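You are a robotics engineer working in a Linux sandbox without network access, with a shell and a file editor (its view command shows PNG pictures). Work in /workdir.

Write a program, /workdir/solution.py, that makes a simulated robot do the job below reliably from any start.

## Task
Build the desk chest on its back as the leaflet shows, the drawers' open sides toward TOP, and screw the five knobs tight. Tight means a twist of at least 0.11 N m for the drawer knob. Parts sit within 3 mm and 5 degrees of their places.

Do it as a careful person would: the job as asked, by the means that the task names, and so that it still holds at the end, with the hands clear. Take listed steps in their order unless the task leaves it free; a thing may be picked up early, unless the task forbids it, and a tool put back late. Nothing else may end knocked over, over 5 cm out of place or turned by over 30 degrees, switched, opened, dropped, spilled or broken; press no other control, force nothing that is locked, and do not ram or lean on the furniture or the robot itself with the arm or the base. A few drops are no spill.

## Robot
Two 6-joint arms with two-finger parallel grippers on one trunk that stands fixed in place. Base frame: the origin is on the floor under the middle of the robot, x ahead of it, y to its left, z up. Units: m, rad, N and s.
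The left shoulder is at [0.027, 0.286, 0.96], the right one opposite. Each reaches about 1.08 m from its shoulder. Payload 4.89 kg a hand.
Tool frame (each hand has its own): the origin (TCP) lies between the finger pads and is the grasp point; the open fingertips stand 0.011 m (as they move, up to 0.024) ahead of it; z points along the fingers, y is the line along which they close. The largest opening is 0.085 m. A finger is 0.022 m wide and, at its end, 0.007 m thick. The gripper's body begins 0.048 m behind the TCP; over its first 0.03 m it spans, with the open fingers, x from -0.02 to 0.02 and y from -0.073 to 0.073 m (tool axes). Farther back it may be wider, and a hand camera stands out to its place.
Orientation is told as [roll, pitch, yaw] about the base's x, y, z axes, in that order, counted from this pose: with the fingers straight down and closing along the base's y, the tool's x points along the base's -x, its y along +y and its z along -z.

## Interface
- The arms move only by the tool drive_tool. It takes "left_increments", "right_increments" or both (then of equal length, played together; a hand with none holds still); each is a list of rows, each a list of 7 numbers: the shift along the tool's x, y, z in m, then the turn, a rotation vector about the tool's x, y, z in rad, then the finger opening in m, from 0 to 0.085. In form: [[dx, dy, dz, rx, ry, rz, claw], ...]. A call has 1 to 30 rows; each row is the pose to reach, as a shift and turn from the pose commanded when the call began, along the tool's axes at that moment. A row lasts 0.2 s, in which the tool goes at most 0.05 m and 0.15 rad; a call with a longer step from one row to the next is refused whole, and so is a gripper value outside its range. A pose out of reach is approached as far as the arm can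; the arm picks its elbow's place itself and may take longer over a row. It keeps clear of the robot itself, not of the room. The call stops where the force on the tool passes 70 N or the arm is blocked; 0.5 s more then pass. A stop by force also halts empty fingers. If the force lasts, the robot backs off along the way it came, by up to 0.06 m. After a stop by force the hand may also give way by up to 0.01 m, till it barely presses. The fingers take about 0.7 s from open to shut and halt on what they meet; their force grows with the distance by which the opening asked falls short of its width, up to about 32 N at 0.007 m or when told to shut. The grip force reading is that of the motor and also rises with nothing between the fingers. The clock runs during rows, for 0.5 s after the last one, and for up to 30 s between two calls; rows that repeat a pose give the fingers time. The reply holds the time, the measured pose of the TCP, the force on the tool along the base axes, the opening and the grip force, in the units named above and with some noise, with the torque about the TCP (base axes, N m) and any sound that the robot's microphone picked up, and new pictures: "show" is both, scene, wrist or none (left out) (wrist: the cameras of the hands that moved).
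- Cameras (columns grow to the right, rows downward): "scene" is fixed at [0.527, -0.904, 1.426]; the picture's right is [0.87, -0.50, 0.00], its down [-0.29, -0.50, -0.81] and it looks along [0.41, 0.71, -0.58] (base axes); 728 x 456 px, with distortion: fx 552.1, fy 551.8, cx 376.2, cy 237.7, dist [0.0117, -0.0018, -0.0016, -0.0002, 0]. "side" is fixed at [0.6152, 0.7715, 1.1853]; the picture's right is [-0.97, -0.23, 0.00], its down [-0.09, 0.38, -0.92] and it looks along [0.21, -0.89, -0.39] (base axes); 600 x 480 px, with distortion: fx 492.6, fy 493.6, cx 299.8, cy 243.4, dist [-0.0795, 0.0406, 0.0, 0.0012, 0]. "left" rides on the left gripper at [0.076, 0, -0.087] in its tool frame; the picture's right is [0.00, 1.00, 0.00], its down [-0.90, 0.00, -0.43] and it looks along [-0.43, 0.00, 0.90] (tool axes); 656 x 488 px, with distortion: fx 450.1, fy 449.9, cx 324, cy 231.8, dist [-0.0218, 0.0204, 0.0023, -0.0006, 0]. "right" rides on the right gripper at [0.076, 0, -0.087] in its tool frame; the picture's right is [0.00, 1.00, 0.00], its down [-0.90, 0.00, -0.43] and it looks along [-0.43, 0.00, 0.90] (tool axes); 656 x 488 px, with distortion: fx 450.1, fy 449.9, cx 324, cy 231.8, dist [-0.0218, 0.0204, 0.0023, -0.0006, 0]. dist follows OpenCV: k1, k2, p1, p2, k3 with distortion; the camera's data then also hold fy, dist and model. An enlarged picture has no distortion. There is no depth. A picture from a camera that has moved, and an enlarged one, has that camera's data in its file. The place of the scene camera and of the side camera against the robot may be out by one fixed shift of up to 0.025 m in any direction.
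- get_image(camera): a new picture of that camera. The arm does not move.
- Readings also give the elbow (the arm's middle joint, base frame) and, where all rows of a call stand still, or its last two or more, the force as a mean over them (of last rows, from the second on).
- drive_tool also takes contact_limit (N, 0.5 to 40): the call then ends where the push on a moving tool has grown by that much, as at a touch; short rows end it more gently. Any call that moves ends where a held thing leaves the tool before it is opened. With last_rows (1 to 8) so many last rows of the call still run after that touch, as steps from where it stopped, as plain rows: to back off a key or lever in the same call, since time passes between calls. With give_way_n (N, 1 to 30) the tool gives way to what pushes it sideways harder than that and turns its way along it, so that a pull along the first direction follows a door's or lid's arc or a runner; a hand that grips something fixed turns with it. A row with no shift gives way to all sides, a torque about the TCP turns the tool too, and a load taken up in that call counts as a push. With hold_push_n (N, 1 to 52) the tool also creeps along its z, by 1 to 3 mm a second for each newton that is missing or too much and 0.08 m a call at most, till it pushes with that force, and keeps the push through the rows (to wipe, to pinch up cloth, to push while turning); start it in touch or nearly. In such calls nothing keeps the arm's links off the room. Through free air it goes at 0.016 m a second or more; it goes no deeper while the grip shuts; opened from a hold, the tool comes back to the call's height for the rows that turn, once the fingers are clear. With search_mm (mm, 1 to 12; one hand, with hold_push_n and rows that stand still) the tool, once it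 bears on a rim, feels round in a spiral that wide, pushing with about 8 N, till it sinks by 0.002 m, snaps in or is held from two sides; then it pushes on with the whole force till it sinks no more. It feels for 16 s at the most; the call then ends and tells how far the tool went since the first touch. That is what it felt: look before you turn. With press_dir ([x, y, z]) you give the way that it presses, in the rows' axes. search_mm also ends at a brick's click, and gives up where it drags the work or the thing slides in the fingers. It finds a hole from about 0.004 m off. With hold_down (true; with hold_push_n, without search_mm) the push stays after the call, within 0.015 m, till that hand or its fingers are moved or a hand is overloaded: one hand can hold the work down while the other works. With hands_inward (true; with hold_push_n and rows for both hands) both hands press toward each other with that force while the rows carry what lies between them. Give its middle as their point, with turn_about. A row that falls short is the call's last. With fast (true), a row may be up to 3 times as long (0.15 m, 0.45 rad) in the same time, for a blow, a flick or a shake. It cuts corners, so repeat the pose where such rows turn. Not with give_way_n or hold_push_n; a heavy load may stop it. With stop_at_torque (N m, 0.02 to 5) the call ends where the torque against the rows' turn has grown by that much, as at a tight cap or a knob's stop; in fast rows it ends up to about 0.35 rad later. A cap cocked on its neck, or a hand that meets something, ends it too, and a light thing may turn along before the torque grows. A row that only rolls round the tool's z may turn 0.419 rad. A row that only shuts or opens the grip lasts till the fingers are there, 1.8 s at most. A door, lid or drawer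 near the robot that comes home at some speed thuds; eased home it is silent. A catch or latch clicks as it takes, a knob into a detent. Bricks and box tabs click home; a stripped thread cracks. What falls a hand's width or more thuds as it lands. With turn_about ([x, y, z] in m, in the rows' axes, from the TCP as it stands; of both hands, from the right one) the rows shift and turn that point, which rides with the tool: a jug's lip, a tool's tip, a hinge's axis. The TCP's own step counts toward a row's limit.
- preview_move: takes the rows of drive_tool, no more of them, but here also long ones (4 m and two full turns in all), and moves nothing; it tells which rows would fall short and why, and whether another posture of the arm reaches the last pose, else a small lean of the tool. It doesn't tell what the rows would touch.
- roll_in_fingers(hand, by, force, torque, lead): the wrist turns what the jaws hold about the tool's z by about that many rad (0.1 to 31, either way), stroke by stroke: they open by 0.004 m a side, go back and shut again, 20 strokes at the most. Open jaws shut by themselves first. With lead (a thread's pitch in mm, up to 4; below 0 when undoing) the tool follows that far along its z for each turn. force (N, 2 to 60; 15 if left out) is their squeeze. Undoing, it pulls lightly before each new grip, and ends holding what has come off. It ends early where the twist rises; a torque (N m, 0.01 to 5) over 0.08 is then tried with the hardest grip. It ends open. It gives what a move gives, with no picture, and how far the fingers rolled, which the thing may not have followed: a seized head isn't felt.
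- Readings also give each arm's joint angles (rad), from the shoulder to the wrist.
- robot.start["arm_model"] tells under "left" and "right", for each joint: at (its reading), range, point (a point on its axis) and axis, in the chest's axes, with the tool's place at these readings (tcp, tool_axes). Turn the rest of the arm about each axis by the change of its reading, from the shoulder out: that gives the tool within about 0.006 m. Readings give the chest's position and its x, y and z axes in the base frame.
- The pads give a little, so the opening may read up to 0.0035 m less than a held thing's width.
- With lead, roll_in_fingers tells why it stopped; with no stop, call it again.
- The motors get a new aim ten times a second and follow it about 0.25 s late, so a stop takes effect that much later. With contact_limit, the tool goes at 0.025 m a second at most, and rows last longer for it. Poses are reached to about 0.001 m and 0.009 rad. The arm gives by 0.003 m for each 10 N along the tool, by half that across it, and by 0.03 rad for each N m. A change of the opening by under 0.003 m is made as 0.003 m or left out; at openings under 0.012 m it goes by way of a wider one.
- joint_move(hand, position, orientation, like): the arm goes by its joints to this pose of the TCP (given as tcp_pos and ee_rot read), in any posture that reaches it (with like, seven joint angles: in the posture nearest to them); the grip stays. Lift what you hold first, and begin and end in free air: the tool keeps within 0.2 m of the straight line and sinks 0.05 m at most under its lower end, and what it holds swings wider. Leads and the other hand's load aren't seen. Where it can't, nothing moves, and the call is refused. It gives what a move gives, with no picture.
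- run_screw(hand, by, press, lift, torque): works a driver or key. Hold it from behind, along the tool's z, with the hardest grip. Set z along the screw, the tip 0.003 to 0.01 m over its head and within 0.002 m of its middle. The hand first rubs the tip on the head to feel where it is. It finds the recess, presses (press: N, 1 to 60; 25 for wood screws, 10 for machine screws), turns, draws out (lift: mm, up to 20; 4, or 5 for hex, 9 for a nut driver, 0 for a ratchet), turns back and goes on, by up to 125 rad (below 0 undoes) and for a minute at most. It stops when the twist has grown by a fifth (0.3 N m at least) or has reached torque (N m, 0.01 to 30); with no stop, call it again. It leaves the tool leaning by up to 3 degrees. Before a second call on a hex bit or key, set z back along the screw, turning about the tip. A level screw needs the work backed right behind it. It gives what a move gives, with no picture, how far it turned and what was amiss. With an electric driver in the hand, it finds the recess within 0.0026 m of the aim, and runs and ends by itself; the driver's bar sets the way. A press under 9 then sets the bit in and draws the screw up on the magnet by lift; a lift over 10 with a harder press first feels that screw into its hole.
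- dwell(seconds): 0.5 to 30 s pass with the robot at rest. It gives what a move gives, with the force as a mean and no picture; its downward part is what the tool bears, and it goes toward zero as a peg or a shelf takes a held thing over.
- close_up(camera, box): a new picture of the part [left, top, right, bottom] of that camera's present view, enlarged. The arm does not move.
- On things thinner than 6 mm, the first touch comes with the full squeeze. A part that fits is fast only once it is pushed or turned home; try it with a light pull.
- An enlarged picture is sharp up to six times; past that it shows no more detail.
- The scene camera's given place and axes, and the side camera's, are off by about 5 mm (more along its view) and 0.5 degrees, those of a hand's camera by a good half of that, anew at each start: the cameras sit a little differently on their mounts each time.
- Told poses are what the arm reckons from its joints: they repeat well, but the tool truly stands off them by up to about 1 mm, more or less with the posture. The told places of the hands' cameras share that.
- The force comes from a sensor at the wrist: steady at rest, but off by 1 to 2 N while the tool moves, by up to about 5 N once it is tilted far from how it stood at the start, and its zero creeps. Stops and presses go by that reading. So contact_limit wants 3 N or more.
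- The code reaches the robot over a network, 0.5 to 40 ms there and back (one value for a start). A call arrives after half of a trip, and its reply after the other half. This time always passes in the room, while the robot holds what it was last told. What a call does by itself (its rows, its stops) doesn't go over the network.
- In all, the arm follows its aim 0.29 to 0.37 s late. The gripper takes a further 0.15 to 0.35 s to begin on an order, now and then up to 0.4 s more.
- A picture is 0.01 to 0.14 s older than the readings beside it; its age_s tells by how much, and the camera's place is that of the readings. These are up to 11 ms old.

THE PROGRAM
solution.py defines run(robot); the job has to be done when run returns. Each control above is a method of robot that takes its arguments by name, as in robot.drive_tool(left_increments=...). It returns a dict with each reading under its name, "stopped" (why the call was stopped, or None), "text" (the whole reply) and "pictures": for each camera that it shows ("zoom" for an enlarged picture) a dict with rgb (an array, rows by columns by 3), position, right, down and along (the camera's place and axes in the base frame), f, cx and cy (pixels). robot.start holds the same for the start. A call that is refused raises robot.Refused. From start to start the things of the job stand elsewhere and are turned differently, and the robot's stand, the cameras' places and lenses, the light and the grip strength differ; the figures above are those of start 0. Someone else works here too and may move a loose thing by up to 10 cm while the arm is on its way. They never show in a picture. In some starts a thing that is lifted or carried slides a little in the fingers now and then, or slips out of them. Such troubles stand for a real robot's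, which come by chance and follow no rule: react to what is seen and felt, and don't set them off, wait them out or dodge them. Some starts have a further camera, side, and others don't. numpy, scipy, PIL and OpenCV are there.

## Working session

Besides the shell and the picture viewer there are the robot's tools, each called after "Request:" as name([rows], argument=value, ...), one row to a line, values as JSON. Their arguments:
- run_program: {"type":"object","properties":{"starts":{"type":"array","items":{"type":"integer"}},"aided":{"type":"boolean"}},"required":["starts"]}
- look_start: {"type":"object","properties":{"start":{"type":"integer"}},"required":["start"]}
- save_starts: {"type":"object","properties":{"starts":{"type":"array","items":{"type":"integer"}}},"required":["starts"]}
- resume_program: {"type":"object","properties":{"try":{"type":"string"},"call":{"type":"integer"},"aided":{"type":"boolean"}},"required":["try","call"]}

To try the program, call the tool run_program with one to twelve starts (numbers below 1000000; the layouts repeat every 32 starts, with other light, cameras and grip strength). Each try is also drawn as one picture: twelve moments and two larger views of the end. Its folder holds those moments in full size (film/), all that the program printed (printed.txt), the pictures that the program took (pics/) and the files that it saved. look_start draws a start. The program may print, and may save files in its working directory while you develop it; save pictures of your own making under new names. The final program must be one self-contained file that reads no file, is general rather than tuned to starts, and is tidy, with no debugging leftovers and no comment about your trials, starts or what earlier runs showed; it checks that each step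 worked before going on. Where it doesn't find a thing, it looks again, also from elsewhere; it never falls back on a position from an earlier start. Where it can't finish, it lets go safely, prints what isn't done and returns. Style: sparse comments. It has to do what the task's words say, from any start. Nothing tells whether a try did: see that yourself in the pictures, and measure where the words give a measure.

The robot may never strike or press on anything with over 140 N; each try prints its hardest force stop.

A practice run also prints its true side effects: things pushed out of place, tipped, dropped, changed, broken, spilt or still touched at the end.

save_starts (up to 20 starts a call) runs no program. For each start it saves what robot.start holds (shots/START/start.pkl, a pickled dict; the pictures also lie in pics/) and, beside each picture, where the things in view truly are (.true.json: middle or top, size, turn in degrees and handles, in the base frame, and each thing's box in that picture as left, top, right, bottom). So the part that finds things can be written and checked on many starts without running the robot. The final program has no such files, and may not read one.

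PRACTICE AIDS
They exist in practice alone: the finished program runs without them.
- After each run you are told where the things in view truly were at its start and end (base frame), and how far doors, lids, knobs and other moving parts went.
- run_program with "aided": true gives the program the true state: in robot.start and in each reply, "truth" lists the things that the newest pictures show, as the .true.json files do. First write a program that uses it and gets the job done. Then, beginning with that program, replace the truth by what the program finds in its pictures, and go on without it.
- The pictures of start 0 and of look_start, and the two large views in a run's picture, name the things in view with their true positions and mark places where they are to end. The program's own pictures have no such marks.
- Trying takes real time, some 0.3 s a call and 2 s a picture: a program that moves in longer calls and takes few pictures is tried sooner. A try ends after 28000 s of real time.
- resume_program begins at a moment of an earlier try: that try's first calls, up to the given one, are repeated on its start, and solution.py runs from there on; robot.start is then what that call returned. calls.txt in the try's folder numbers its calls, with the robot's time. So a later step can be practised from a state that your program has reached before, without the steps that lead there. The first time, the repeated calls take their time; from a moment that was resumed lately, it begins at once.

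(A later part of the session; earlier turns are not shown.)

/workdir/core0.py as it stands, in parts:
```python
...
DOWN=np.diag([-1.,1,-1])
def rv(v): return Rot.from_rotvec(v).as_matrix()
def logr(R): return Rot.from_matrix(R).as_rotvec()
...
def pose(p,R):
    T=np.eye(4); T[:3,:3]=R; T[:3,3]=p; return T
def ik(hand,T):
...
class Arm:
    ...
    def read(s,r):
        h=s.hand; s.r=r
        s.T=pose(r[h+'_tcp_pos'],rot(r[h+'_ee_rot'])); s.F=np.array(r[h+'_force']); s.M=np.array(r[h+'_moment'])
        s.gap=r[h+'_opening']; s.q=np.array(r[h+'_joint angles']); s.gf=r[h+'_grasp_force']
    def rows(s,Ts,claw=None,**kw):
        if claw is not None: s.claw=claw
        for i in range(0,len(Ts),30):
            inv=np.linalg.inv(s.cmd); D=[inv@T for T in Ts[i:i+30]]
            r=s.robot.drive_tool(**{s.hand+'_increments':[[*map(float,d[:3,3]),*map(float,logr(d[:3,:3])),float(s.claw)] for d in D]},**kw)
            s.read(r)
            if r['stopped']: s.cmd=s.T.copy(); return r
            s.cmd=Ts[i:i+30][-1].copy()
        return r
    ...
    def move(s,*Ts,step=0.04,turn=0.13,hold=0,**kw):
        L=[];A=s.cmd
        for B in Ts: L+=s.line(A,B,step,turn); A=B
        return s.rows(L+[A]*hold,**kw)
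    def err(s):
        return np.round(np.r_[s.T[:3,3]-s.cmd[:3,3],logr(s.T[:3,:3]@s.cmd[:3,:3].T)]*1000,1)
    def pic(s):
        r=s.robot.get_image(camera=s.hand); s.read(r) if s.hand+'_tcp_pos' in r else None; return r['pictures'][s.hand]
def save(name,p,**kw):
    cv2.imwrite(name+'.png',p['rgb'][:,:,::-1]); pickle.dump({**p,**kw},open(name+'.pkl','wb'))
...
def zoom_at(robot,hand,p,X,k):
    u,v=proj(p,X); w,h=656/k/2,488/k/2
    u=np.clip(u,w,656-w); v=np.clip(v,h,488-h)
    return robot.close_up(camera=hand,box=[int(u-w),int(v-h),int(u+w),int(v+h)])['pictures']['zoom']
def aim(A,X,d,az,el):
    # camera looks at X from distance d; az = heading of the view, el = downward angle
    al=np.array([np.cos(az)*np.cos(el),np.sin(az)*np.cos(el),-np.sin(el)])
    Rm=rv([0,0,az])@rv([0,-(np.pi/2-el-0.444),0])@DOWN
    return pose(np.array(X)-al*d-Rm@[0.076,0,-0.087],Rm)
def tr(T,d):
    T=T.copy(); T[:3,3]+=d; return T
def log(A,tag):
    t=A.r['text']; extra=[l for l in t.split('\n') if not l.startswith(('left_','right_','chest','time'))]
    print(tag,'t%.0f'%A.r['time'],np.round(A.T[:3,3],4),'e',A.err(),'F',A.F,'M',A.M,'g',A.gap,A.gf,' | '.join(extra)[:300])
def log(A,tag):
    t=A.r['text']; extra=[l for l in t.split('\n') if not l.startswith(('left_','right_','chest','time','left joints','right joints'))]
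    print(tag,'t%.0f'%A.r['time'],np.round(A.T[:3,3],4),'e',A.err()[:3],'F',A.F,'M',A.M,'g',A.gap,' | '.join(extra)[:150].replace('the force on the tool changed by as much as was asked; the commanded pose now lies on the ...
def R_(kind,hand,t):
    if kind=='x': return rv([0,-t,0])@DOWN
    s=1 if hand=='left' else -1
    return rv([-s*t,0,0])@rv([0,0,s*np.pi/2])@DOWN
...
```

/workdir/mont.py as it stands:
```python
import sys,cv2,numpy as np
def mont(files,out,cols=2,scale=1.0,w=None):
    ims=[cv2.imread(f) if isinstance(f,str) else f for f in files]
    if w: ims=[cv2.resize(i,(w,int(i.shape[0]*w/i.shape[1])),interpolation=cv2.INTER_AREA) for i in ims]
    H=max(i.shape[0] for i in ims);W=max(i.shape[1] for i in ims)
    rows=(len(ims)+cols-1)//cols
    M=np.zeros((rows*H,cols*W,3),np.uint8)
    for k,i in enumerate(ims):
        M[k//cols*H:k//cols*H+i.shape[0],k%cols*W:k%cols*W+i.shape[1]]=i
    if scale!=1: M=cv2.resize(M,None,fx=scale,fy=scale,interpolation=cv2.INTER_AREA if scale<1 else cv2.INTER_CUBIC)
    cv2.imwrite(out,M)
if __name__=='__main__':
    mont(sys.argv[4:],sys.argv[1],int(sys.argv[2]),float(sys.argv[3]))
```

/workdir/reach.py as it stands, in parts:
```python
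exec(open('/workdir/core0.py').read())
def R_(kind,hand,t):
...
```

```bash
cd /workdir
python3 - <<'E'
s=open('core0.py').read()
s=s.replace("""            r=s.robot.drive_tool(**{s.hand+'_increments':[[*map(float,d[:3,3]),*map(float,logr(d[:3,:3])),float(s.claw)] for d in D]},**kw)""",
"""            rows=[[round(float(v),4) for v in (*d[:3,3],*logr(d[:3,:3]),s.claw)] for d in D]
            r=s.robot.drive_tool(**{s.hand+'_increments':rows},**kw)""")
s=s.replace("s.cmd=Ts[i:i+30][-1].copy()","s.cmd=s.cmd@pose(rows[-1][:3],rv(rows[-1][3:6]))")
s=s.replace("    def err(s):","""    def settle(s,T,n=3):
        s.move(T)
        for _ in range(n):
            if np.linalg.norm(s.T[:3,3]-T[:3,3])<0.0008: break
            s.cmd[:3,3]=s.T[:3,3]; s.move(T)
    def err(s):""")
open('core0.py','w').write(s)
E
cat > exp.py <<'E'
def run(robot):
    L,R=Arm(robot,'left'),Arm(robot,'right')
    R.move(aim(R,[0.85,-0.15,0.83],0.45,1.2,0.6))
    def part(A,name,src,dst,Rm,op,zg=0.829):
        G=pose([*src,zg],Rm)
        A.move(tr(A.cmd,[0,0,max(0,0.95-A.cmd[2,3])]),tr(G,[0,0,0.11]),claw=op); A.move(G,step=0.02,hold=1); A.settle(G)
        A.move(G,claw=0.0); d=A.err()
        A.move(tr(G,[0,0,0.03]),tr(G,[0,0,0.105]),step=0.02)
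        P=pose([*dst,zg+0.006],Rm)
        A.move(tr(P,[0,0,0.1])); A.settle(tr(P,[0,0,0.089])); F0=A.F
        save(name+'_over',A.pic(),T=A.T)
        A.move(tr(P,[0,0,0.079]),step=0.002,hold=2); print(name,d[:3],'enter',A.err()[:3],np.round(A.F-F0,1),end=' ')
        if A.err()[2]<2:
            A.move(tr(P,[0,0,-0.006]),step=0.005,contact_limit=12); print('slide',np.round((A.T-P)[:3,3]*1000,1),np.round(A.F-F0,1),A.r['stopped'] is not None)
        if A.T[2,3]>P[2,3]+0.01:
            A.move(tr(A.cmd,[0,0,-0.01]),hold=3,step=0.002); log(A,'more')
            save(name+'_stuck',(R if A is L else L).pic()); return False
        A.move(A.cmd,claw=op); A.move(tr(A.cmd,[0,0,0.10])); return True
    ok=part(L,'top',(0.91,0.22),(0.7812,-0.1),R_('y','left',0.3),0.034)
    ok=ok and part(L,'floor',(0.86,0.26),(0.9072,-0.06),R_('y','left',0.8),0.034,0.832)
    ok=ok and part(L,'shelf',(0.96,0.22),(0.8442,-0.1),R_('y','left',0.6),0.034)
    ok=ok and part(L,'d0',(0.785,0.21),(0.8757,-0.1),R_('x','left',0.5),0.03,0.836)
    ok=ok and part(L,'d1',(0.785,0.158),(0.8127,-0.1405),R_('x','left',0.4),0.03,0.836)
    ok=ok and part(L,'d2',(0.785,0.106),(0.8127,-0.0595),R_('x','left',0.3),0.03,0.836)
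    ok=ok and part(L,'f0',(0.69,0.195),(0.9365,0.0235),R_('x','left',0.45),0.045)
    save('mid',R.pic())
    if ok:
      L.move(pose([0.7,0.45,1.0],DOWN)); R.move(tr(R.cmd,[0,0,0.05]),pose([0.7,-0.1,1.0],DOWN))
      ok=part(R,'f1',(0.69,0.125),(0.9365,-0.2255),R_('x','right',0.25),0.045)
      R.move(pose([0.83,-0.1,1.0],DOWN))
    save('end',R.pic())
E
cat core0.py exp.py > solution.py
```

```text
(no output)
```

Request:
resume_program(try="007_start1", call=41)

```text
start 1: the program ran to its end; ended at 256 s after 108 calls; force stops 0; side effects: wc foot1 is still touched; picture: runs/011_start1/film.png
truly, at the start (base frame, m): chest side middle [0.739, 0.32, 0.789], turned 90.0 degrees; chest side middle [0.739, 0.265, 0.789], turned -90.0 degrees; chest top middle [0.91, 0.22, 0.787], turned -90.0 degrees; chest shelf middle [0.96, 0.22, 0.787], turned -90.0 degrees; chest floor middle [0.86, 0.22, 0.787], turned -90.0 degrees; drawer divider middle [0.785, 0.21, 0.786], turned -90.0 degrees; drawer divider middle [0.785, 0.158, 0.786], turned -90.0 degrees; drawer divider middle [0.785, 0.106, 0.786], turned -90.0 degrees; chest foot middle [0.69, 0.195, 0.787], turned -90.0 degrees; chest foot middle [0.69, 0.125, 0.787], turned -90.0 degrees; small drawer middle [0.693, -0.07, 0.787], turned 165.0 degrees; small drawer middle [0.651, -0.451, 0.787], turned -63.0 degrees; small drawer middle [0.858, -0.515, 0.787], turned 99.0 degrees; wide drawer middle [0.92, -0.416, 0.787], turned 11.0 degrees; wide drawer middle [1.019, -0.565, 0.787], turned 165.0 degrees; drawer knob middle [0.71, -0.202, 0.751], turned -125.0 degrees
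truly, at the end (base frame, m): chest side middle [0.84, 0.047, 0.801], turned 87.0 degrees; chest side middle [0.777, -0.172, 0.9], turned -93.0 degrees; chest top middle [0.741, -0.064, 0.84], turned -106.0 degrees; chest shelf middle [0.804, -0.062, 0.85], turned -106.0 degrees; chest floor middle [0.866, -0.06, 0.862], turned -106.0 degrees; drawer divider middle [0.836, -0.065, 0.849], turned -90.0 degrees; drawer divider middle [0.764, -0.103, 0.853], turned -90.0 degrees; drawer divider middle [0.784, -0.03, 0.825], turned -90.0 degrees; chest foot middle [0.93, 0.039, 0.794], turned -90.0 degrees; chest foot middle [0.844, -0.13, 0.975], turned -96.0 degrees; small drawer middle [0.693, -0.07, 0.787], turned 165.0 degrees; small drawer middle [0.651, -0.451, 0.787], turned -63.0 degrees; small drawer middle [0.858, -0.515, 0.787], turned 99.0 degrees; wide drawer middle [0.92, -0.416, 0.787], turned 11.0 degrees; wide drawer middle [1.019, -0.565, 0.787], turned 165.0 degrees; drawer knob middle [0.71, -0.202, 0.751], turned -125.0 degrees
top [-0.2  0.5 -0.3] enter [-0.3 -0.3  0.7] [ 0.2 -0.3  0. ] slide [ 0.4 -0.3 -0.1] [ 0.4 -1.5  9.9] False
floor [0.5 0.1 0.3] enter [-0.7  0.1 -0.3] [1.1 0.1 0. ] slide [-0.2 -0.5  0.4] [-1.5  0.5  9.7] False
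shelf [-0.2  0.4 -0.4] enter [ 0.4  0.  -0.4] [ 0.  -0.2 -0.6] slide [-0.2 -0.3 -0.6] [-1.5  0.3  9.1] False
d0 [0.6 0.2 0.1] enter [ 0.2 -0.1 -0.2] [-0.4 -0.1 -1.3] slide [0.  0.1 0. ] [-1.2  0.5 10. ] False
d1 [-0.5  0.3  0.1] enter [ 0.1 -0.2 -0. ] [-0.6 -0.3 -0.4] slide [0. 0. 0.] [-1.8  0.5 10.2] False
d2 [-0.  -0.2  0.4] enter [-0.4 -0.2 -0.6] [ 0.2  0.5 -1.2] slide [ 0.  -0.1  0.3] [-1.4  1.1 10.4] False
f0 [-0.3  0.5  0.2] enter [-0.1 -0.3  0.4] [-0.5 -0.2  0.4] slide [-0.4 -0.4  0.1] [-1.3  0.1  9.2] False
f1 [-0.3 -0.   0. ] enter [-0.1  0.3  3.1] [-0.6  0.3  5.2] more t255 [ 0.9361 -0.2257  0.9039] e [-0.4 -0.2 -0.1] F [-0.3  0.6 -0.2] M [-0.09 -0.04  0.  ] g 0.0279
```

```bash
cd /workdir; tail -6 runs/011_start1/calls.txt; cat > exp.py <<'E'
def run(robot):
    L,R=Arm(robot,'left'),Arm(robot,'right')
    R.claw=0; A=R
    A.move(tr(A.cmd,[0,0,-0.075]),step=0.005,contact_limit=12); log(A,'f1')
    A.move(A.cmd,claw=0.045); A.move(tr(A.cmd,[0,0,0.10]))
    R.move(pose([0.83,-0.1,1.0],DOWN)); save('carcass',R.pic(),T=R.T)
    L.move(aim(L,[0.85,-0.1,0.83],0.45,-1.2,0.6))
    def drawer(name,c,yaw,dst,t):
        Rp=R_('y','right',t)
        # final yaw of the drawer is -90 or 90
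        for fy in (np.radians(-90),):
            Rg=rv([0,0,np.radians(yaw)-fy])@Rp
        G=pose([*c,0.834],Rg); print(name,ik('right',G))
        A.move(tr(A.cmd,[0,0,max(0,0.96-A.cmd[2,3])]),tr(G,[0,0,0.11]),claw=0.08); save(name+'_look',A.pic(),T=A.T)
        A.move(G,step=0.02); A.settle(G); A.move(G,claw=0); log(A,'shut')
        A.move(tr(G,[0,0,0.11]))
        P=pose([*dst,0.834+0.01],Rp)
        A.move(tr(P,[0,0,0.1])); A.settle(tr(P,[0,0,0.089])); F0=A.F
        save(name+'_over',A.pic(),T=A.T); save(name+'_overL',L.pic(),T=L.T)
        A.move(tr(P,[0,0,0.079]),step=0.002,hold=2); print(name,'enter',A.err()[:3],np.round(A.F-F0,1))
        if A.err()[2]<2:
            A.move(tr(P,[0,0,0.0]),step=0.005,contact_limit=6); log(A,'slide'); A.move(tr(A.cmd,[0,0,0.002]))
        A.move(A.cmd,claw=0.058); log(A,'open'); A.move(tr(A.cmd,[0,0,0.10])); save(name+'_in',A.pic(),T=A.T)
    drawer('s0',(0.693,-0.07),165-360,(0.8127,-0.1825),0.0)
    drawer('s1',(0.651,-0.451),-63,(0.8127,-0.1015),0.2)
E
cat core0.py exp.py > solution.py
```

```text
144 249.8 s get_image
145 252.1 s drive_tool
146 254.7 s drive_tool
147 254.7 s get_image
148 256.4 s drive_tool
149 256.5 s get_image
```

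```bash
cd /workdir; python3 - <<'E'
s=open('exp.py').read()
s=s.replace("Rp=R_('y','right',t)","Rp=R_('y','right',t) if t else R_('y','left',0)")
s+='''
    G=pose([0.71,-0.202,0.772],DOWN)
    A.move(tr(G,[0,0,0.2]),claw=0.04); A.move(tr(G,[0,0,0.03])); save('k_look',A.pic(),T=A.T); A.settle(G); A.move(G,claw=0); log(A,'kshut')
    A.move(tr(G,[0,0,0.13])); save('k_hand',A.pic(),T=A.T)
    P=pose([0.8127,-0.1015,0.772+0.095],DOWN)
    A.move(tr(P,[0,0,0.03])); A.settle(tr(P,[0,0,0.012])); p=A.pic(); save('k_over',p,T=A.T); save('k_overL',zoom_at(robot,'left',L.pic(),[0.8127,-0.1,0.85],5))
    A.move(tr(P,[0,0,0.0]),step=0.001,hold=3); log(A,'kpress')
    save('k_onL',zoom_at(robot,'left',L.pic(),[0.8127,-0.1,0.85],5))
'''
open('exp.py','w').write(s)
E
cat core0.py exp.py > solution.py
```

```text
(no output)
```

Request:
resume_program(try="011_start1", call=146)

```text
start 1: the program ran to its end; ended at 334 s after 57 calls; force stops 0; side effects: wc knob0 is still touched; picture: runs/012_start1/film.png
truly, at the start (base frame, m): chest side middle [0.739, 0.32, 0.789], turned 90.0 degrees; chest side middle [0.739, 0.265, 0.789], turned -90.0 degrees; chest top middle [0.91, 0.22, 0.787], turned -90.0 degrees; chest shelf middle [0.96, 0.22, 0.787], turned -90.0 degrees; chest floor middle [0.86, 0.22, 0.787], turned -90.0 degrees; drawer divider middle [0.785, 0.21, 0.786], turned -90.0 degrees; drawer divider middle [0.785, 0.158, 0.786], turned -90.0 degrees; drawer divider middle [0.785, 0.106, 0.786], turned -90.0 degrees; chest foot middle [0.69, 0.195, 0.787], turned -90.0 degrees; chest foot middle [0.69, 0.125, 0.787], turned -90.0 degrees; small drawer middle [0.693, -0.07, 0.787], turned 165.0 degrees; small drawer middle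 [0.651, -0.451, 0.787], turned -63.0 degrees; small drawer middle [0.858, -0.515, 0.787], turned 99.0 degrees; wide drawer middle [0.92, -0.416, 0.787], turned 11.0 degrees; wide drawer middle [1.019, -0.565, 0.787], turned 165.0 degrees; drawer knob middle [0.71, -0.202, 0.751], turned -125.0 degrees
truly, at the end (base frame, m): chest side middle [0.849, 0.023, 0.79], turned 90.0 degrees; chest side middle [0.849, -0.224, 0.79], turned -90.0 degrees; chest top middle [0.781, -0.101, 0.792], turned -90.0 degrees; chest shelf middle [0.844, -0.101, 0.792], turned -90.0 degrees; chest floor middle [0.907, -0.1, 0.792], turned -90.0 degrees; drawer divider middle [0.876, -0.1, 0.792], turned -90.0 degrees; drawer divider middle [0.813, -0.141, 0.792], turned -90.0 degrees; drawer divider middle [0.813, -0.06, 0.792], turned -90.0 degrees; chest foot middle [0.937, 0.023, 0.792], turned -90.0 degrees; chest foot middle [0.935, -0.224, 0.792], turned -90.0 degrees; small drawer middle [0.813, -0.181, 0.797], turned -90.0 degrees; small drawer middle [0.813, -0.101, 0.797], turned -90.0 degrees; small drawer middle [0.858, -0.515, 0.787], turned 99.0 degrees; wide drawer middle [0.92, -0.416, 0.787], turned 11.0 degrees; wide drawer middle [1.019, -0.565, 0.787], turned 165.0 degrees; drawer knob middle [0.813, -0.101, 0.852], turned -124.0 degrees
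f1 t258 [ 0.936  -0.2252  0.8347] e [-0.3  0.6  5.8] F [-3.8  0.8 11.3] M [0.07 0.09 0.03] g 0.0279 
s0 (array([0.31875051, 0.71090623, 0.        , 1.41336254, 2.12426877, 1.57079633, 0.5805499 ]), np.float64(0.19528502342313991))
shut t275 [ 0.6931 -0.0696  0.8345] e [0.1 0.4 0.5] F [-0.5  0.5  0.4] M [-0.1  -0.1   0.01] g 0.0499 
s0 enter [ 0.2 -0.  -0.3] [-0.4 -0.3  0.4]
slide t288 [ 0.813  -0.1822  0.8562] e [0. 0. 0.] F [-1.2  0.4  1.4] M [-0.09 -0.14  0.  ] g 0.0499 stopped in row 16 (right hand): 's line, as far along as 
open t290 [ 0.8129 -0.1824  0.858 ] e [-0.1 -0.2 -0.2] F [-0.1  0.3  0.1] M [-0.05 -0.05 -0.01] g 0.0581 
s1 (array([-0.33874023,  0.4919688 ,  0.        ,  1.7667529 ,  2.1129458 ,  1.43337905,  0.75076762]), np.float64(0.2979495884851959))
shut t302 [ 0.6509 -0.4506  0.8345] e [-0.1  0.4  0.5] F [ 0.   0.7 -0.4] M [-0.12 -0.03  0.  ] g 0.0499 
s1 enter [-0.   0.8 -0.2] [ 0.2  0.6 -0.4]
slide t314 [ 0.8128 -0.1011  0.8577] e [0. 0. 0.] F [0.  1.3 1.3] M [-0.09 -0.16  0.01] g 0.0499 stopped in row 16 (right hand): 's line, as far along as 
open t317 [ 0.8126 -0.101   0.8597] e [-0.2  0.1 -0. ] F [-0.3  0.3 -0.5] M [-0.04 -0.09  0.  ] g 0.0581 
kshut t326 [ 0.7097 -0.202   0.7723] e [-0.3 -0.   0.3] F [0.  0.1 0.5] M [-0.07 -0.03  0.02] g 0.0224 
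kpress t334 [ 0.8127 -0.102   0.8735] e [ 0.  -0.5  6.5] F [-2.  -0.2 11.3] M [-0.09  0.04 -0.01] g 0.0224
```

```bash
cd /workdir; d=runs/012_start1; python3 mont.py tmp/m.png 3 0.9 $d/{carcass,s1_look,s1_over,s1_overL,s1_in,k_hand,k_over,k_overL,k_onL}.png; tail -2 $d/calls.txt
```

```text
202 334.1 s get_image
203 334.1 s close_up
```

View /workdir/tmp/m.png

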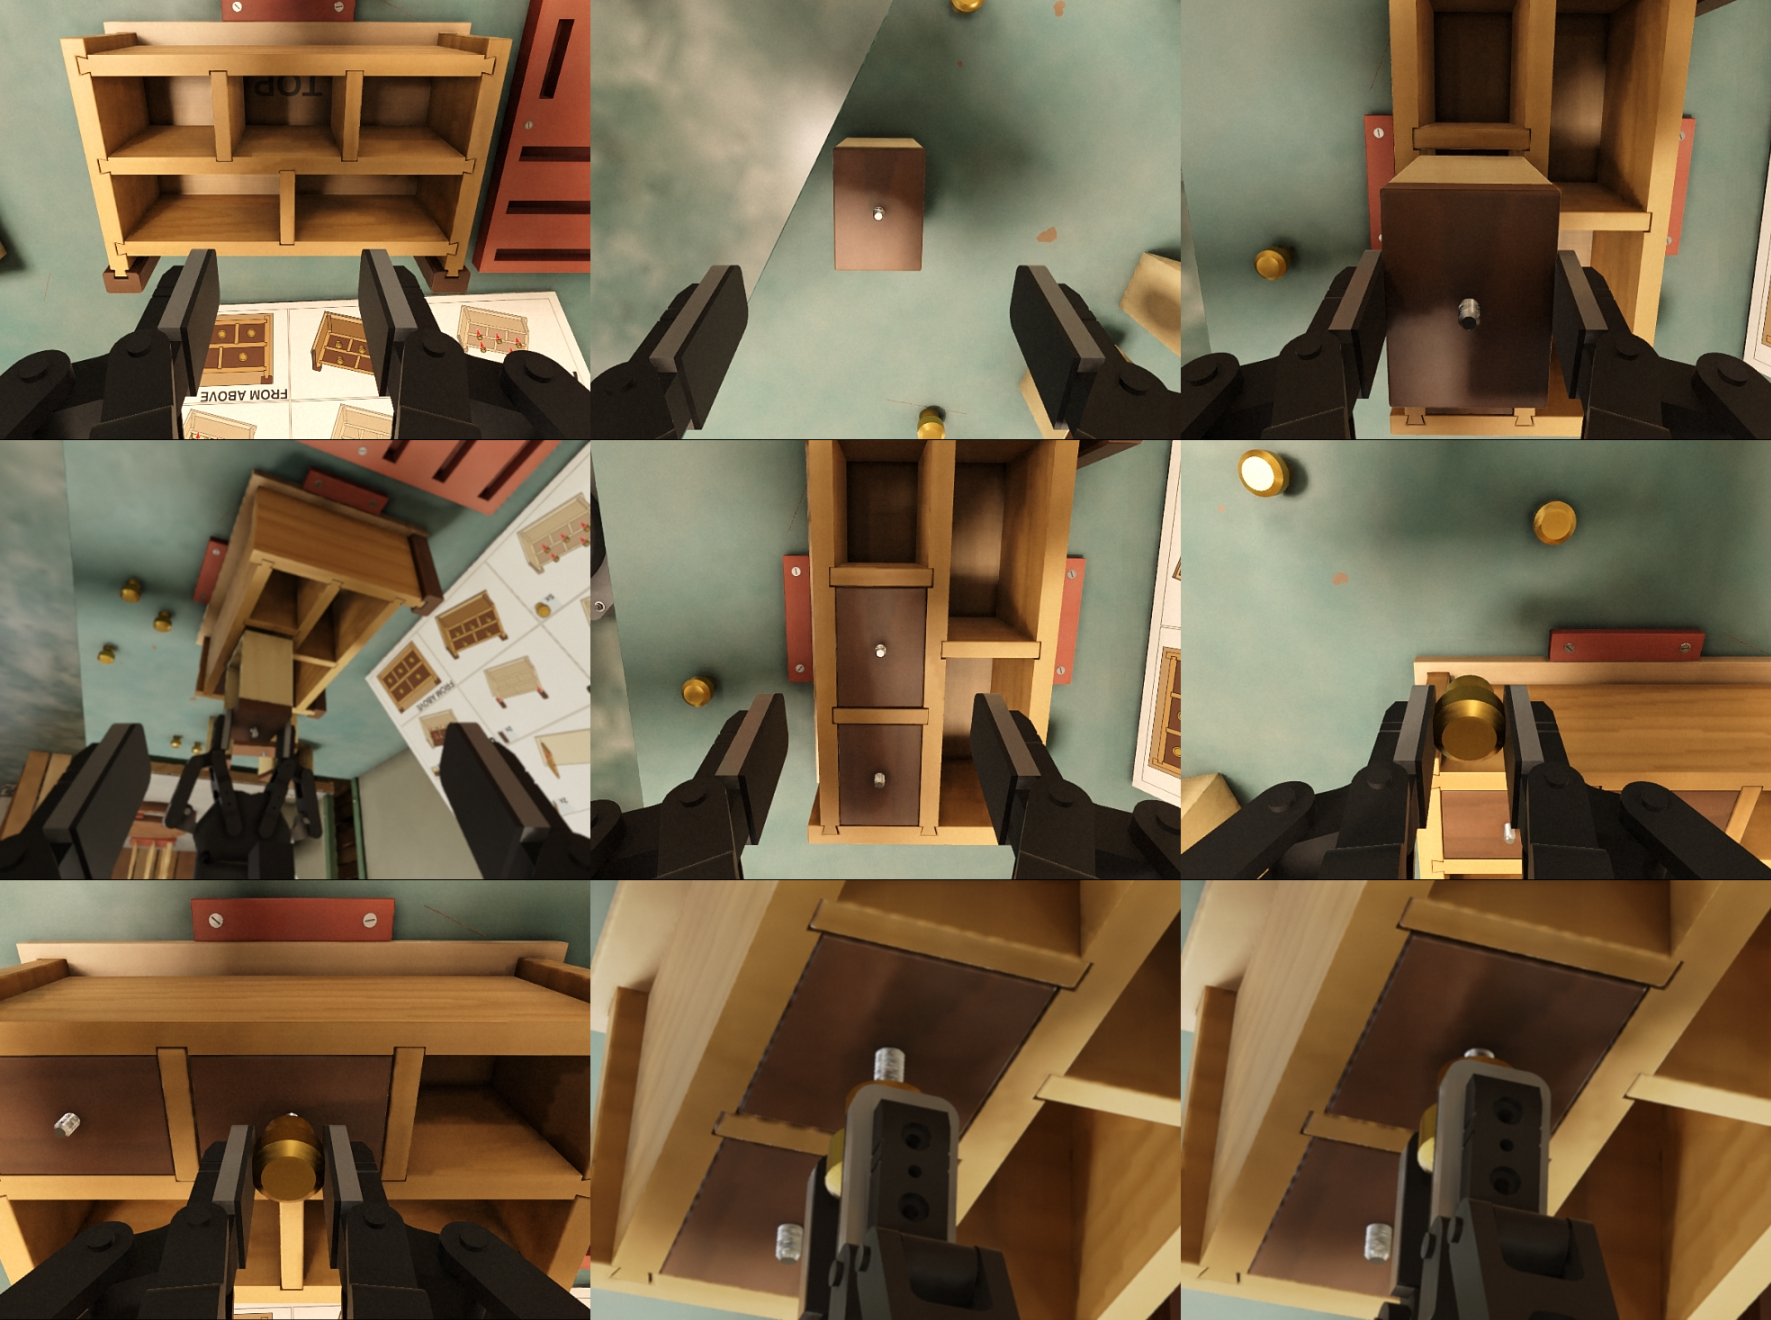

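```bash
cd /workdir; cat > exp.py <<'E'
def run(robot):
    L,R=Arm(robot,'left'),Arm(robot,'right')
    A=R; R.claw=0; f=open('log.txt','w')
    c=np.array([0.8127,-0.1015,0.0])
    def knob():
        r=robot.get_image(camera='left'); return [(t['centre'],t['yaw'],t['tilt']) for t in r['truth'] if 'knob' in t['name']] if isinstance(r['truth'],list) else [(t['centre'],t['yaw'],t['tilt']) for t in r['truth']['things'] if 'knob' in t['name']]
    A.move(tr(A.cmd,[0,0,-0.003])); log(A,'0'); z=A.cmd[2,3]
    A.move(pose(c+[0,0,z-0.0005],rv([0,0,-1.5])@DOWN),turn=0.14); log(A,'turned'); print(knob())
    A.move(A.cmd,claw=0.034); print(knob())
    t=0.45; zh=0.8413+0.016
    def at(a,z):
        Rm=rv([0,0,a+0.3])@rv([0,-t,0])@DOWN
        return pose(c+[0,0,z]-Rm[:,2]*0.013,Rm)
    A.move(tr(A.cmd,[0,0,0.03]),at(0.9,zh+0.03),at(0.9,zh))
    for k in range(30):
        A.move(A.cmd,claw=0); M0=A.M; F0=A.F
        r=A.rows([at(a,zh-0.001-(0.9-a)*0.001/6.28) for a in np.linspace(0.9,-0.9,14)[1:]],stop_at_torque=0.2)
        print(k,'%.0f'%r['time'],A.err(),np.round(A.F-F0,1),np.round(A.M-M0,2),r['stopped'],knob() if k%3==0 or r['stopped'] else '',file=f)
        zh-=0.001*1.8/6.28
        A.move(A.cmd,claw=0.034)
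        if r['stopped']: break
        A.rows([at(a,zh) for a in np.linspace(-0.9,0.9,14)[1:]])
    A.move(tr(A.cmd,[0,0,0.05]))
    save('k_onL',zoom_at(robot,'left',L.pic(),[0.8127,-0.1,0.85],5)); f.close()
E
cat core0.py exp.py > solution.py
```

```text
(no output)
```

Request:
resume_program(try="012_start1", call=203, aided=true)

```text
start 1: the program ran to its end; ended at 394 s after 31 calls; force stops 0; side effects: none; picture: runs/013_start1/film.png
truly, at the start (base frame, m): chest side middle [0.739, 0.32, 0.789], turned 90.0 degrees; chest side middle [0.739, 0.265, 0.789], turned -90.0 degrees; chest top middle [0.91, 0.22, 0.787], turned -90.0 degrees; chest shelf middle [0.96, 0.22, 0.787], turned -90.0 degrees; chest floor middle [0.86, 0.22, 0.787], turned -90.0 degrees; drawer divider middle [0.785, 0.21, 0.786], turned -90.0 degrees; drawer divider middle [0.785, 0.158, 0.786], turned -90.0 degrees; drawer divider middle [0.785, 0.106, 0.786], turned -90.0 degrees; chest foot middle [0.69, 0.195, 0.787], turned -90.0 degrees; chest foot middle [0.69, 0.125, 0.787], turned -90.0 degrees; small drawer middle [0.693, -0.07, 0.787], turned 165.0 degrees; small drawer middle [0.651, -0.451, 0.787], turned -63.0 degrees; small drawer middle [0.858, -0.515, 0.787], turned 99.0 degrees; wide drawer middle [0.92, -0.416, 0.787], turned 11.0 degrees; wide drawer middle [1.019, -0.565, 0.787], turned 165.0 degrees; drawer knob middle [0.71, -0.202, 0.751], turned -125.0 degrees
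truly, at the end (base frame, m): chest side middle [0.849, 0.023, 0.79], turned 90.0 degrees; chest side middle [0.849, -0.224, 0.79], turned -90.0 degrees; chest top middle [0.781, -0.1, 0.792], turned -90.0 degrees; chest shelf middle [0.844, -0.101, 0.792], turned -90.0 degrees; chest floor middle [0.907, -0.1, 0.792], turned -90.0 degrees; drawer divider middle [0.876, -0.1, 0.792], turned -90.0 degrees; drawer divider middle [0.813, -0.141, 0.792], turned -90.0 degrees; drawer divider middle [0.812, -0.06, 0.792], turned -90.0 degrees; chest foot middle [0.937, 0.023, 0.792], turned -90.0 degrees; chest foot middle [0.935, -0.224, 0.792], turned -90.0 degrees; small drawer middle [0.812, -0.181, 0.797], turned -90.0 degrees; small drawer middle [0.813, -0.1, 0.797], turned -89.0 degrees; small drawer middle [0.858, -0.515, 0.787], turned 99.0 degrees; wide drawer middle [0.92, -0.416, 0.787], turned 11.0 degrees; wide drawer middle [1.019, -0.565, 0.787], turned 165.0 degrees; drawer knob middle [0.813, -0.1, 0.851], turned 17.0 degrees
0 t335 [ 0.8129 -0.1019  0.8735] e [0.3 0.1 2.9] F [-2.8 -0.6 16.7] M [-0.12  0.11  0.  ] g 0.0224 
turned t338 [ 0.8136 -0.1012  0.8729] e [0.9 0.3 2.8] F [ 0.  -0.1 15.7] M [-0.14  0.    0.03] g 0.0224 
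[([0.813, -0.101, 0.852], 150.0, 0)]
[([0.813, -0.101, 0.852], 150.0, 0)]
```

```bash
cd /workdir; cut -c1-220 runs/013_start1/log.txt
```

```text
0 351 [ 0.   0.2 -5.6  1.5 -1.   1.8] [ 0.  -2.   3.1] [ 0.23 -0.03  0.09] None [([0.812, -0.1, 0.852], 48.0, 0)]
1 361 [-0.1  0.3 -5.6 -1.1 -1.6  3. ] [-0.1 -1.6  2.6] [ 0.27 -0.08  0.13] None 
2 370 [-0.1 -0.5 -5.2  2.6  0.6  1.8] [-0.8 -1.2  2.5] [0.22 0.   0.14] None 
3 381 [-0.2 -0.4 -5.4 -4.1  0.4 -0.8] [ 0.5 -2.3  2.7] [ 0.27 -0.02  0.14] None [([0.812, -0.101, 0.851], 100.0, 0)]
4 391 [0. 0. 0. 0. 0. 0.] [ 0.5 -0.2  1.4] [0.24 0.08 0.  ] stopped in row 12 (right hand): the torque grew by the amount asked; the commanded pose is now the measured one [([0.812, -0.1, 0.851], 17.0, 0)]
```

```bash
cd /workdir; cat > exp.py <<'E'
def run(robot):
    L,R=Arm(robot,'left'),Arm(robot,'right')
    A=R; R.claw=0; f=open('log.txt','w')
    def knob():
        r=robot.get_image(camera='left'); T=r['truth'] if isinstance(r['truth'],list) else r['truth']['things']
        return [t for t in T if 'knob' in t['name']]
    A.move(tr(A.cmd,[0,0,0.005])); A.cmd=A.T.copy(); log(A,'0')
    for k in range(4):
        r=robot.roll_in_fingers(hand='right',by=15,force=15,torque=0.05,lead=1.0); A.read(r); A.cmd=A.T.copy()
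        print([l for l in r['text'].split('\n') if not l.startswith(('left_','right_','chest','left joints','right joints'))],A.T[:3,3],A.q[6],A.gap,knob(),file=f)
        if 'twist' in r['text'] or 'tight' in r['text']: break
    A.move(pose(A.T[:3,3],rv([0,0,1.0])@DOWN),claw=0.034); A.move(A.cmd,hold=3); print('open',A.M,file=f)
    A.move(A.cmd,claw=0)
    for k in range(24):
        A.move(pose(A.cmd[:3,3],rv([0,0,-0.06])@A.cmd[:3,:3]),hold=2)
        print(k,A.err()[5],A.F,A.M,[l for l in A.r['text'].split('\n') if 'sound' in l or 'hear' in l],[(t['centre'][2],t['yaw']) for t in knob()] if k%3==2 else '',file=f)
    A.move(A.cmd,claw=0.034); A.move(tr(A.cmd,[0,0,0.05]))
    save('k_onL',zoom_at(robot,'left',L.pic(),[0.8127,-0.1,0.85],5)); f.close()
E
cat core0.py exp.py > solution.py
```

```text
(no output)
```

Request:
resume_program(try="012_start1", call=203, aided=true)

```text
start 1: the program ran to its end; ended at 544 s after 46 calls; force stops 0; side effects: none; picture: runs/014_start1/film.png
truly, at the start (base frame, m): chest side middle [0.739, 0.32, 0.789], turned 90.0 degrees; chest side middle [0.739, 0.265, 0.789], turned -90.0 degrees; chest top middle [0.91, 0.22, 0.787], turned -90.0 degrees; chest shelf middle [0.96, 0.22, 0.787], turned -90.0 degrees; chest floor middle [0.86, 0.22, 0.787], turned -90.0 degrees; drawer divider middle [0.785, 0.21, 0.786], turned -90.0 degrees; drawer divider middle [0.785, 0.158, 0.786], turned -90.0 degrees; drawer divider middle [0.785, 0.106, 0.786], turned -90.0 degrees; chest foot middle [0.69, 0.195, 0.787], turned -90.0 degrees; chest foot middle [0.69, 0.125, 0.787], turned -90.0 degrees; small drawer middle [0.693, -0.07, 0.787], turned 165.0 degrees; small drawer middle [0.651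, -0.451, 0.787], turned -63.0 degrees; small drawer middle [0.858, -0.515, 0.787], turned 99.0 degrees; wide drawer middle [0.92, -0.416, 0.787], turned 11.0 degrees; wide drawer middle [1.019, -0.565, 0.787], turned 165.0 degrees; drawer knob middle [0.71, -0.202, 0.751], turned -125.0 degrees
truly, at the end (base frame, m): chest side middle [0.85, 0.023, 0.79], turned 90.0 degrees; chest side middle [0.849, -0.224, 0.79], turned -90.0 degrees; chest top middle [0.781, -0.1, 0.792], turned -90.0 degrees; chest shelf middle [0.845, -0.101, 0.792], turned -90.0 degrees; chest floor middle [0.908, -0.101, 0.792], turned -90.0 degrees; drawer divider middle [0.876, -0.1, 0.792], turned -90.0 degrees; drawer divider middle [0.813, -0.141, 0.792], turned -90.0 degrees; drawer divider middle [0.813, -0.06, 0.792], turned -90.0 degrees; chest foot middle [0.937, 0.023, 0.792], turned -90.0 degrees; chest foot middle [0.935, -0.225, 0.792], turned -90.0 degrees; small drawer middle [0.812, -0.182, 0.797], turned -90.0 degrees; small drawer middle [0.813, -0.101, 0.797], turned -92.0 degrees; small drawer middle [0.858, -0.515, 0.787], turned 99.0 degrees; wide drawer middle [0.92, -0.416, 0.787], turned 11.0 degrees; wide drawer middle [1.019, -0.565, 0.787], turned 165.0 degrees; drawer knob middle [0.813, -0.101, 0.847], turned -126.0 degrees
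0 t335 [ 0.8127 -0.102   0.8735] e [0. 0. 0.] F [-0.2  0.3  3.2] M [-0.07 -0.01  0.  ] g 0.0224
```

```bash
cd /workdir; cut -c1-620 runs/014_start1/log.txt
```

```text
['time: 390.7', 'fingers rolled: 14.992', 'strokes: 6'] [ 0.8128 -0.1017  0.8719] 2.67 0.0337 [{'name': 'drawer knob', 'centre': [0.813, -0.1, 0.85], 'size': [0.023, 0.023, 0.023], 'yaw': 97.0, 'tilt': 0, 'foot_top_z': [0.839, 0.862]}]
['time: 457.6', 'fingers rolled: 14.992', 'strokes: 6'] [ 0.8138 -0.1021  0.8721] 1.95 0.0348 [{'name': 'drawer knob', 'centre': [0.812, -0.101, 0.848], 'size': [0.023, 0.023, 0.023], 'yaw': -41.0, 'tilt': 0, 'foot_top_z': [0.836, 0.859]}]
['time: 504.2', 'fingers rolled: 7.313', 'strokes: 5', 'stopped: the twist at the wrist rose to the torque asked for'] [ 0.8136 -0.1022  0.8725] 0.024 0.0348 [{'name': 'drawer knob', 'centre': [0.813, -0.101, 0.847], 'size': [0.023, 0.023, 0.023], 'yaw': -110.0, 'tilt': 0, 'foot_top_z': [0.835, 0.858]}]
open [-0.1  -0.02  0.02]
0 6.0 [-0.1  0.9 -0.5] [-0.12  0.02  0.16] [] 
1 7.0 [ 0.3  0.4 -0.3] [-0.06  0.02  0.17] [] 
2 9.0 [ 0.2  0.1 -0.6] [-0.05  0.    0.19] [] [(0.847, -120.0)]
3 10.0 [0.4 0.5 0. ] [-0.11  0.04  0.2 ] [] 
4 10.0 [ 0.4  0.3 -0.3] [-0.07  0.04  0.39] [] 
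5 9.0 [-2.   1.8  0.3] [-0.09  0.07  0.31] [] [(0.847, -126.0)]
6 10.0 [-0.8  1.   0.1] [-0.14 -0.08  0.3 ] [] 
7 7.0 [ 0.5  0.3 -0.5] [-0.05  0.    0.24] [] 
8 11.0 [-0.1  0.8 -0.3] [-0.13 -0.02  0.22] [] [(0.847, -126.0)]
9 8.0 [ 0.3  0.  -0.4] [-0.01  0.03  0.28] [] 
10 11.0 [-0.2  0.8  0. ] [-0.14 -0.06  0.34] [] 
11 13.0 [0.2 0.5 0.1] [-0.11  0.    0.4 ] [] [(0.847, -126.0)]
12 10.0 [-1.   2.3  0. ] [0.   0.08 0.33] [] 
13 7.0 [-0.8  0.4 -0.1] [-0.03 -0.08  0.33] [] 
14 8.0 [ 0.2  0.6 -0.1] [-0.08 -0.02  0.24] [] [(0.847, -126.0)]
15 7.0 [ 0.4  0.2 -0.1] [-0.06  0.01  0.23] [] 
16 13.0 [0.  0.3 0. ] [-0.08 -0.02  0.29] [] 
17 12.0 [ 0.1  0.3 -0.1] [-0.08 -0.01  0.37] [] [(0.847, -126.0)]
18 12.0 [ 0.2 -0.1 -0.2] [-0.02  0.    0.44] [] 
19 11.0 [0.1 0.  0. ] [-0.03 -0.03  0.31] [] 
20 11.0 [-0.3  0.  -0.1] [-0.03 -0.06  0.34] [] [(0.847, -126.0)]
21 7.0 [ 0.1  0.2 -0.2] [-0.07 -0.02  0.22] [] 
22 8.0 [-0.2  0.5 -0.3] [-0.09 -0.05  0.26] [] 
23 12.0 [-0.3  0.2 -0.2] [-0.07 -0.05  0.31] [] [(0.847, -126.0)]
```

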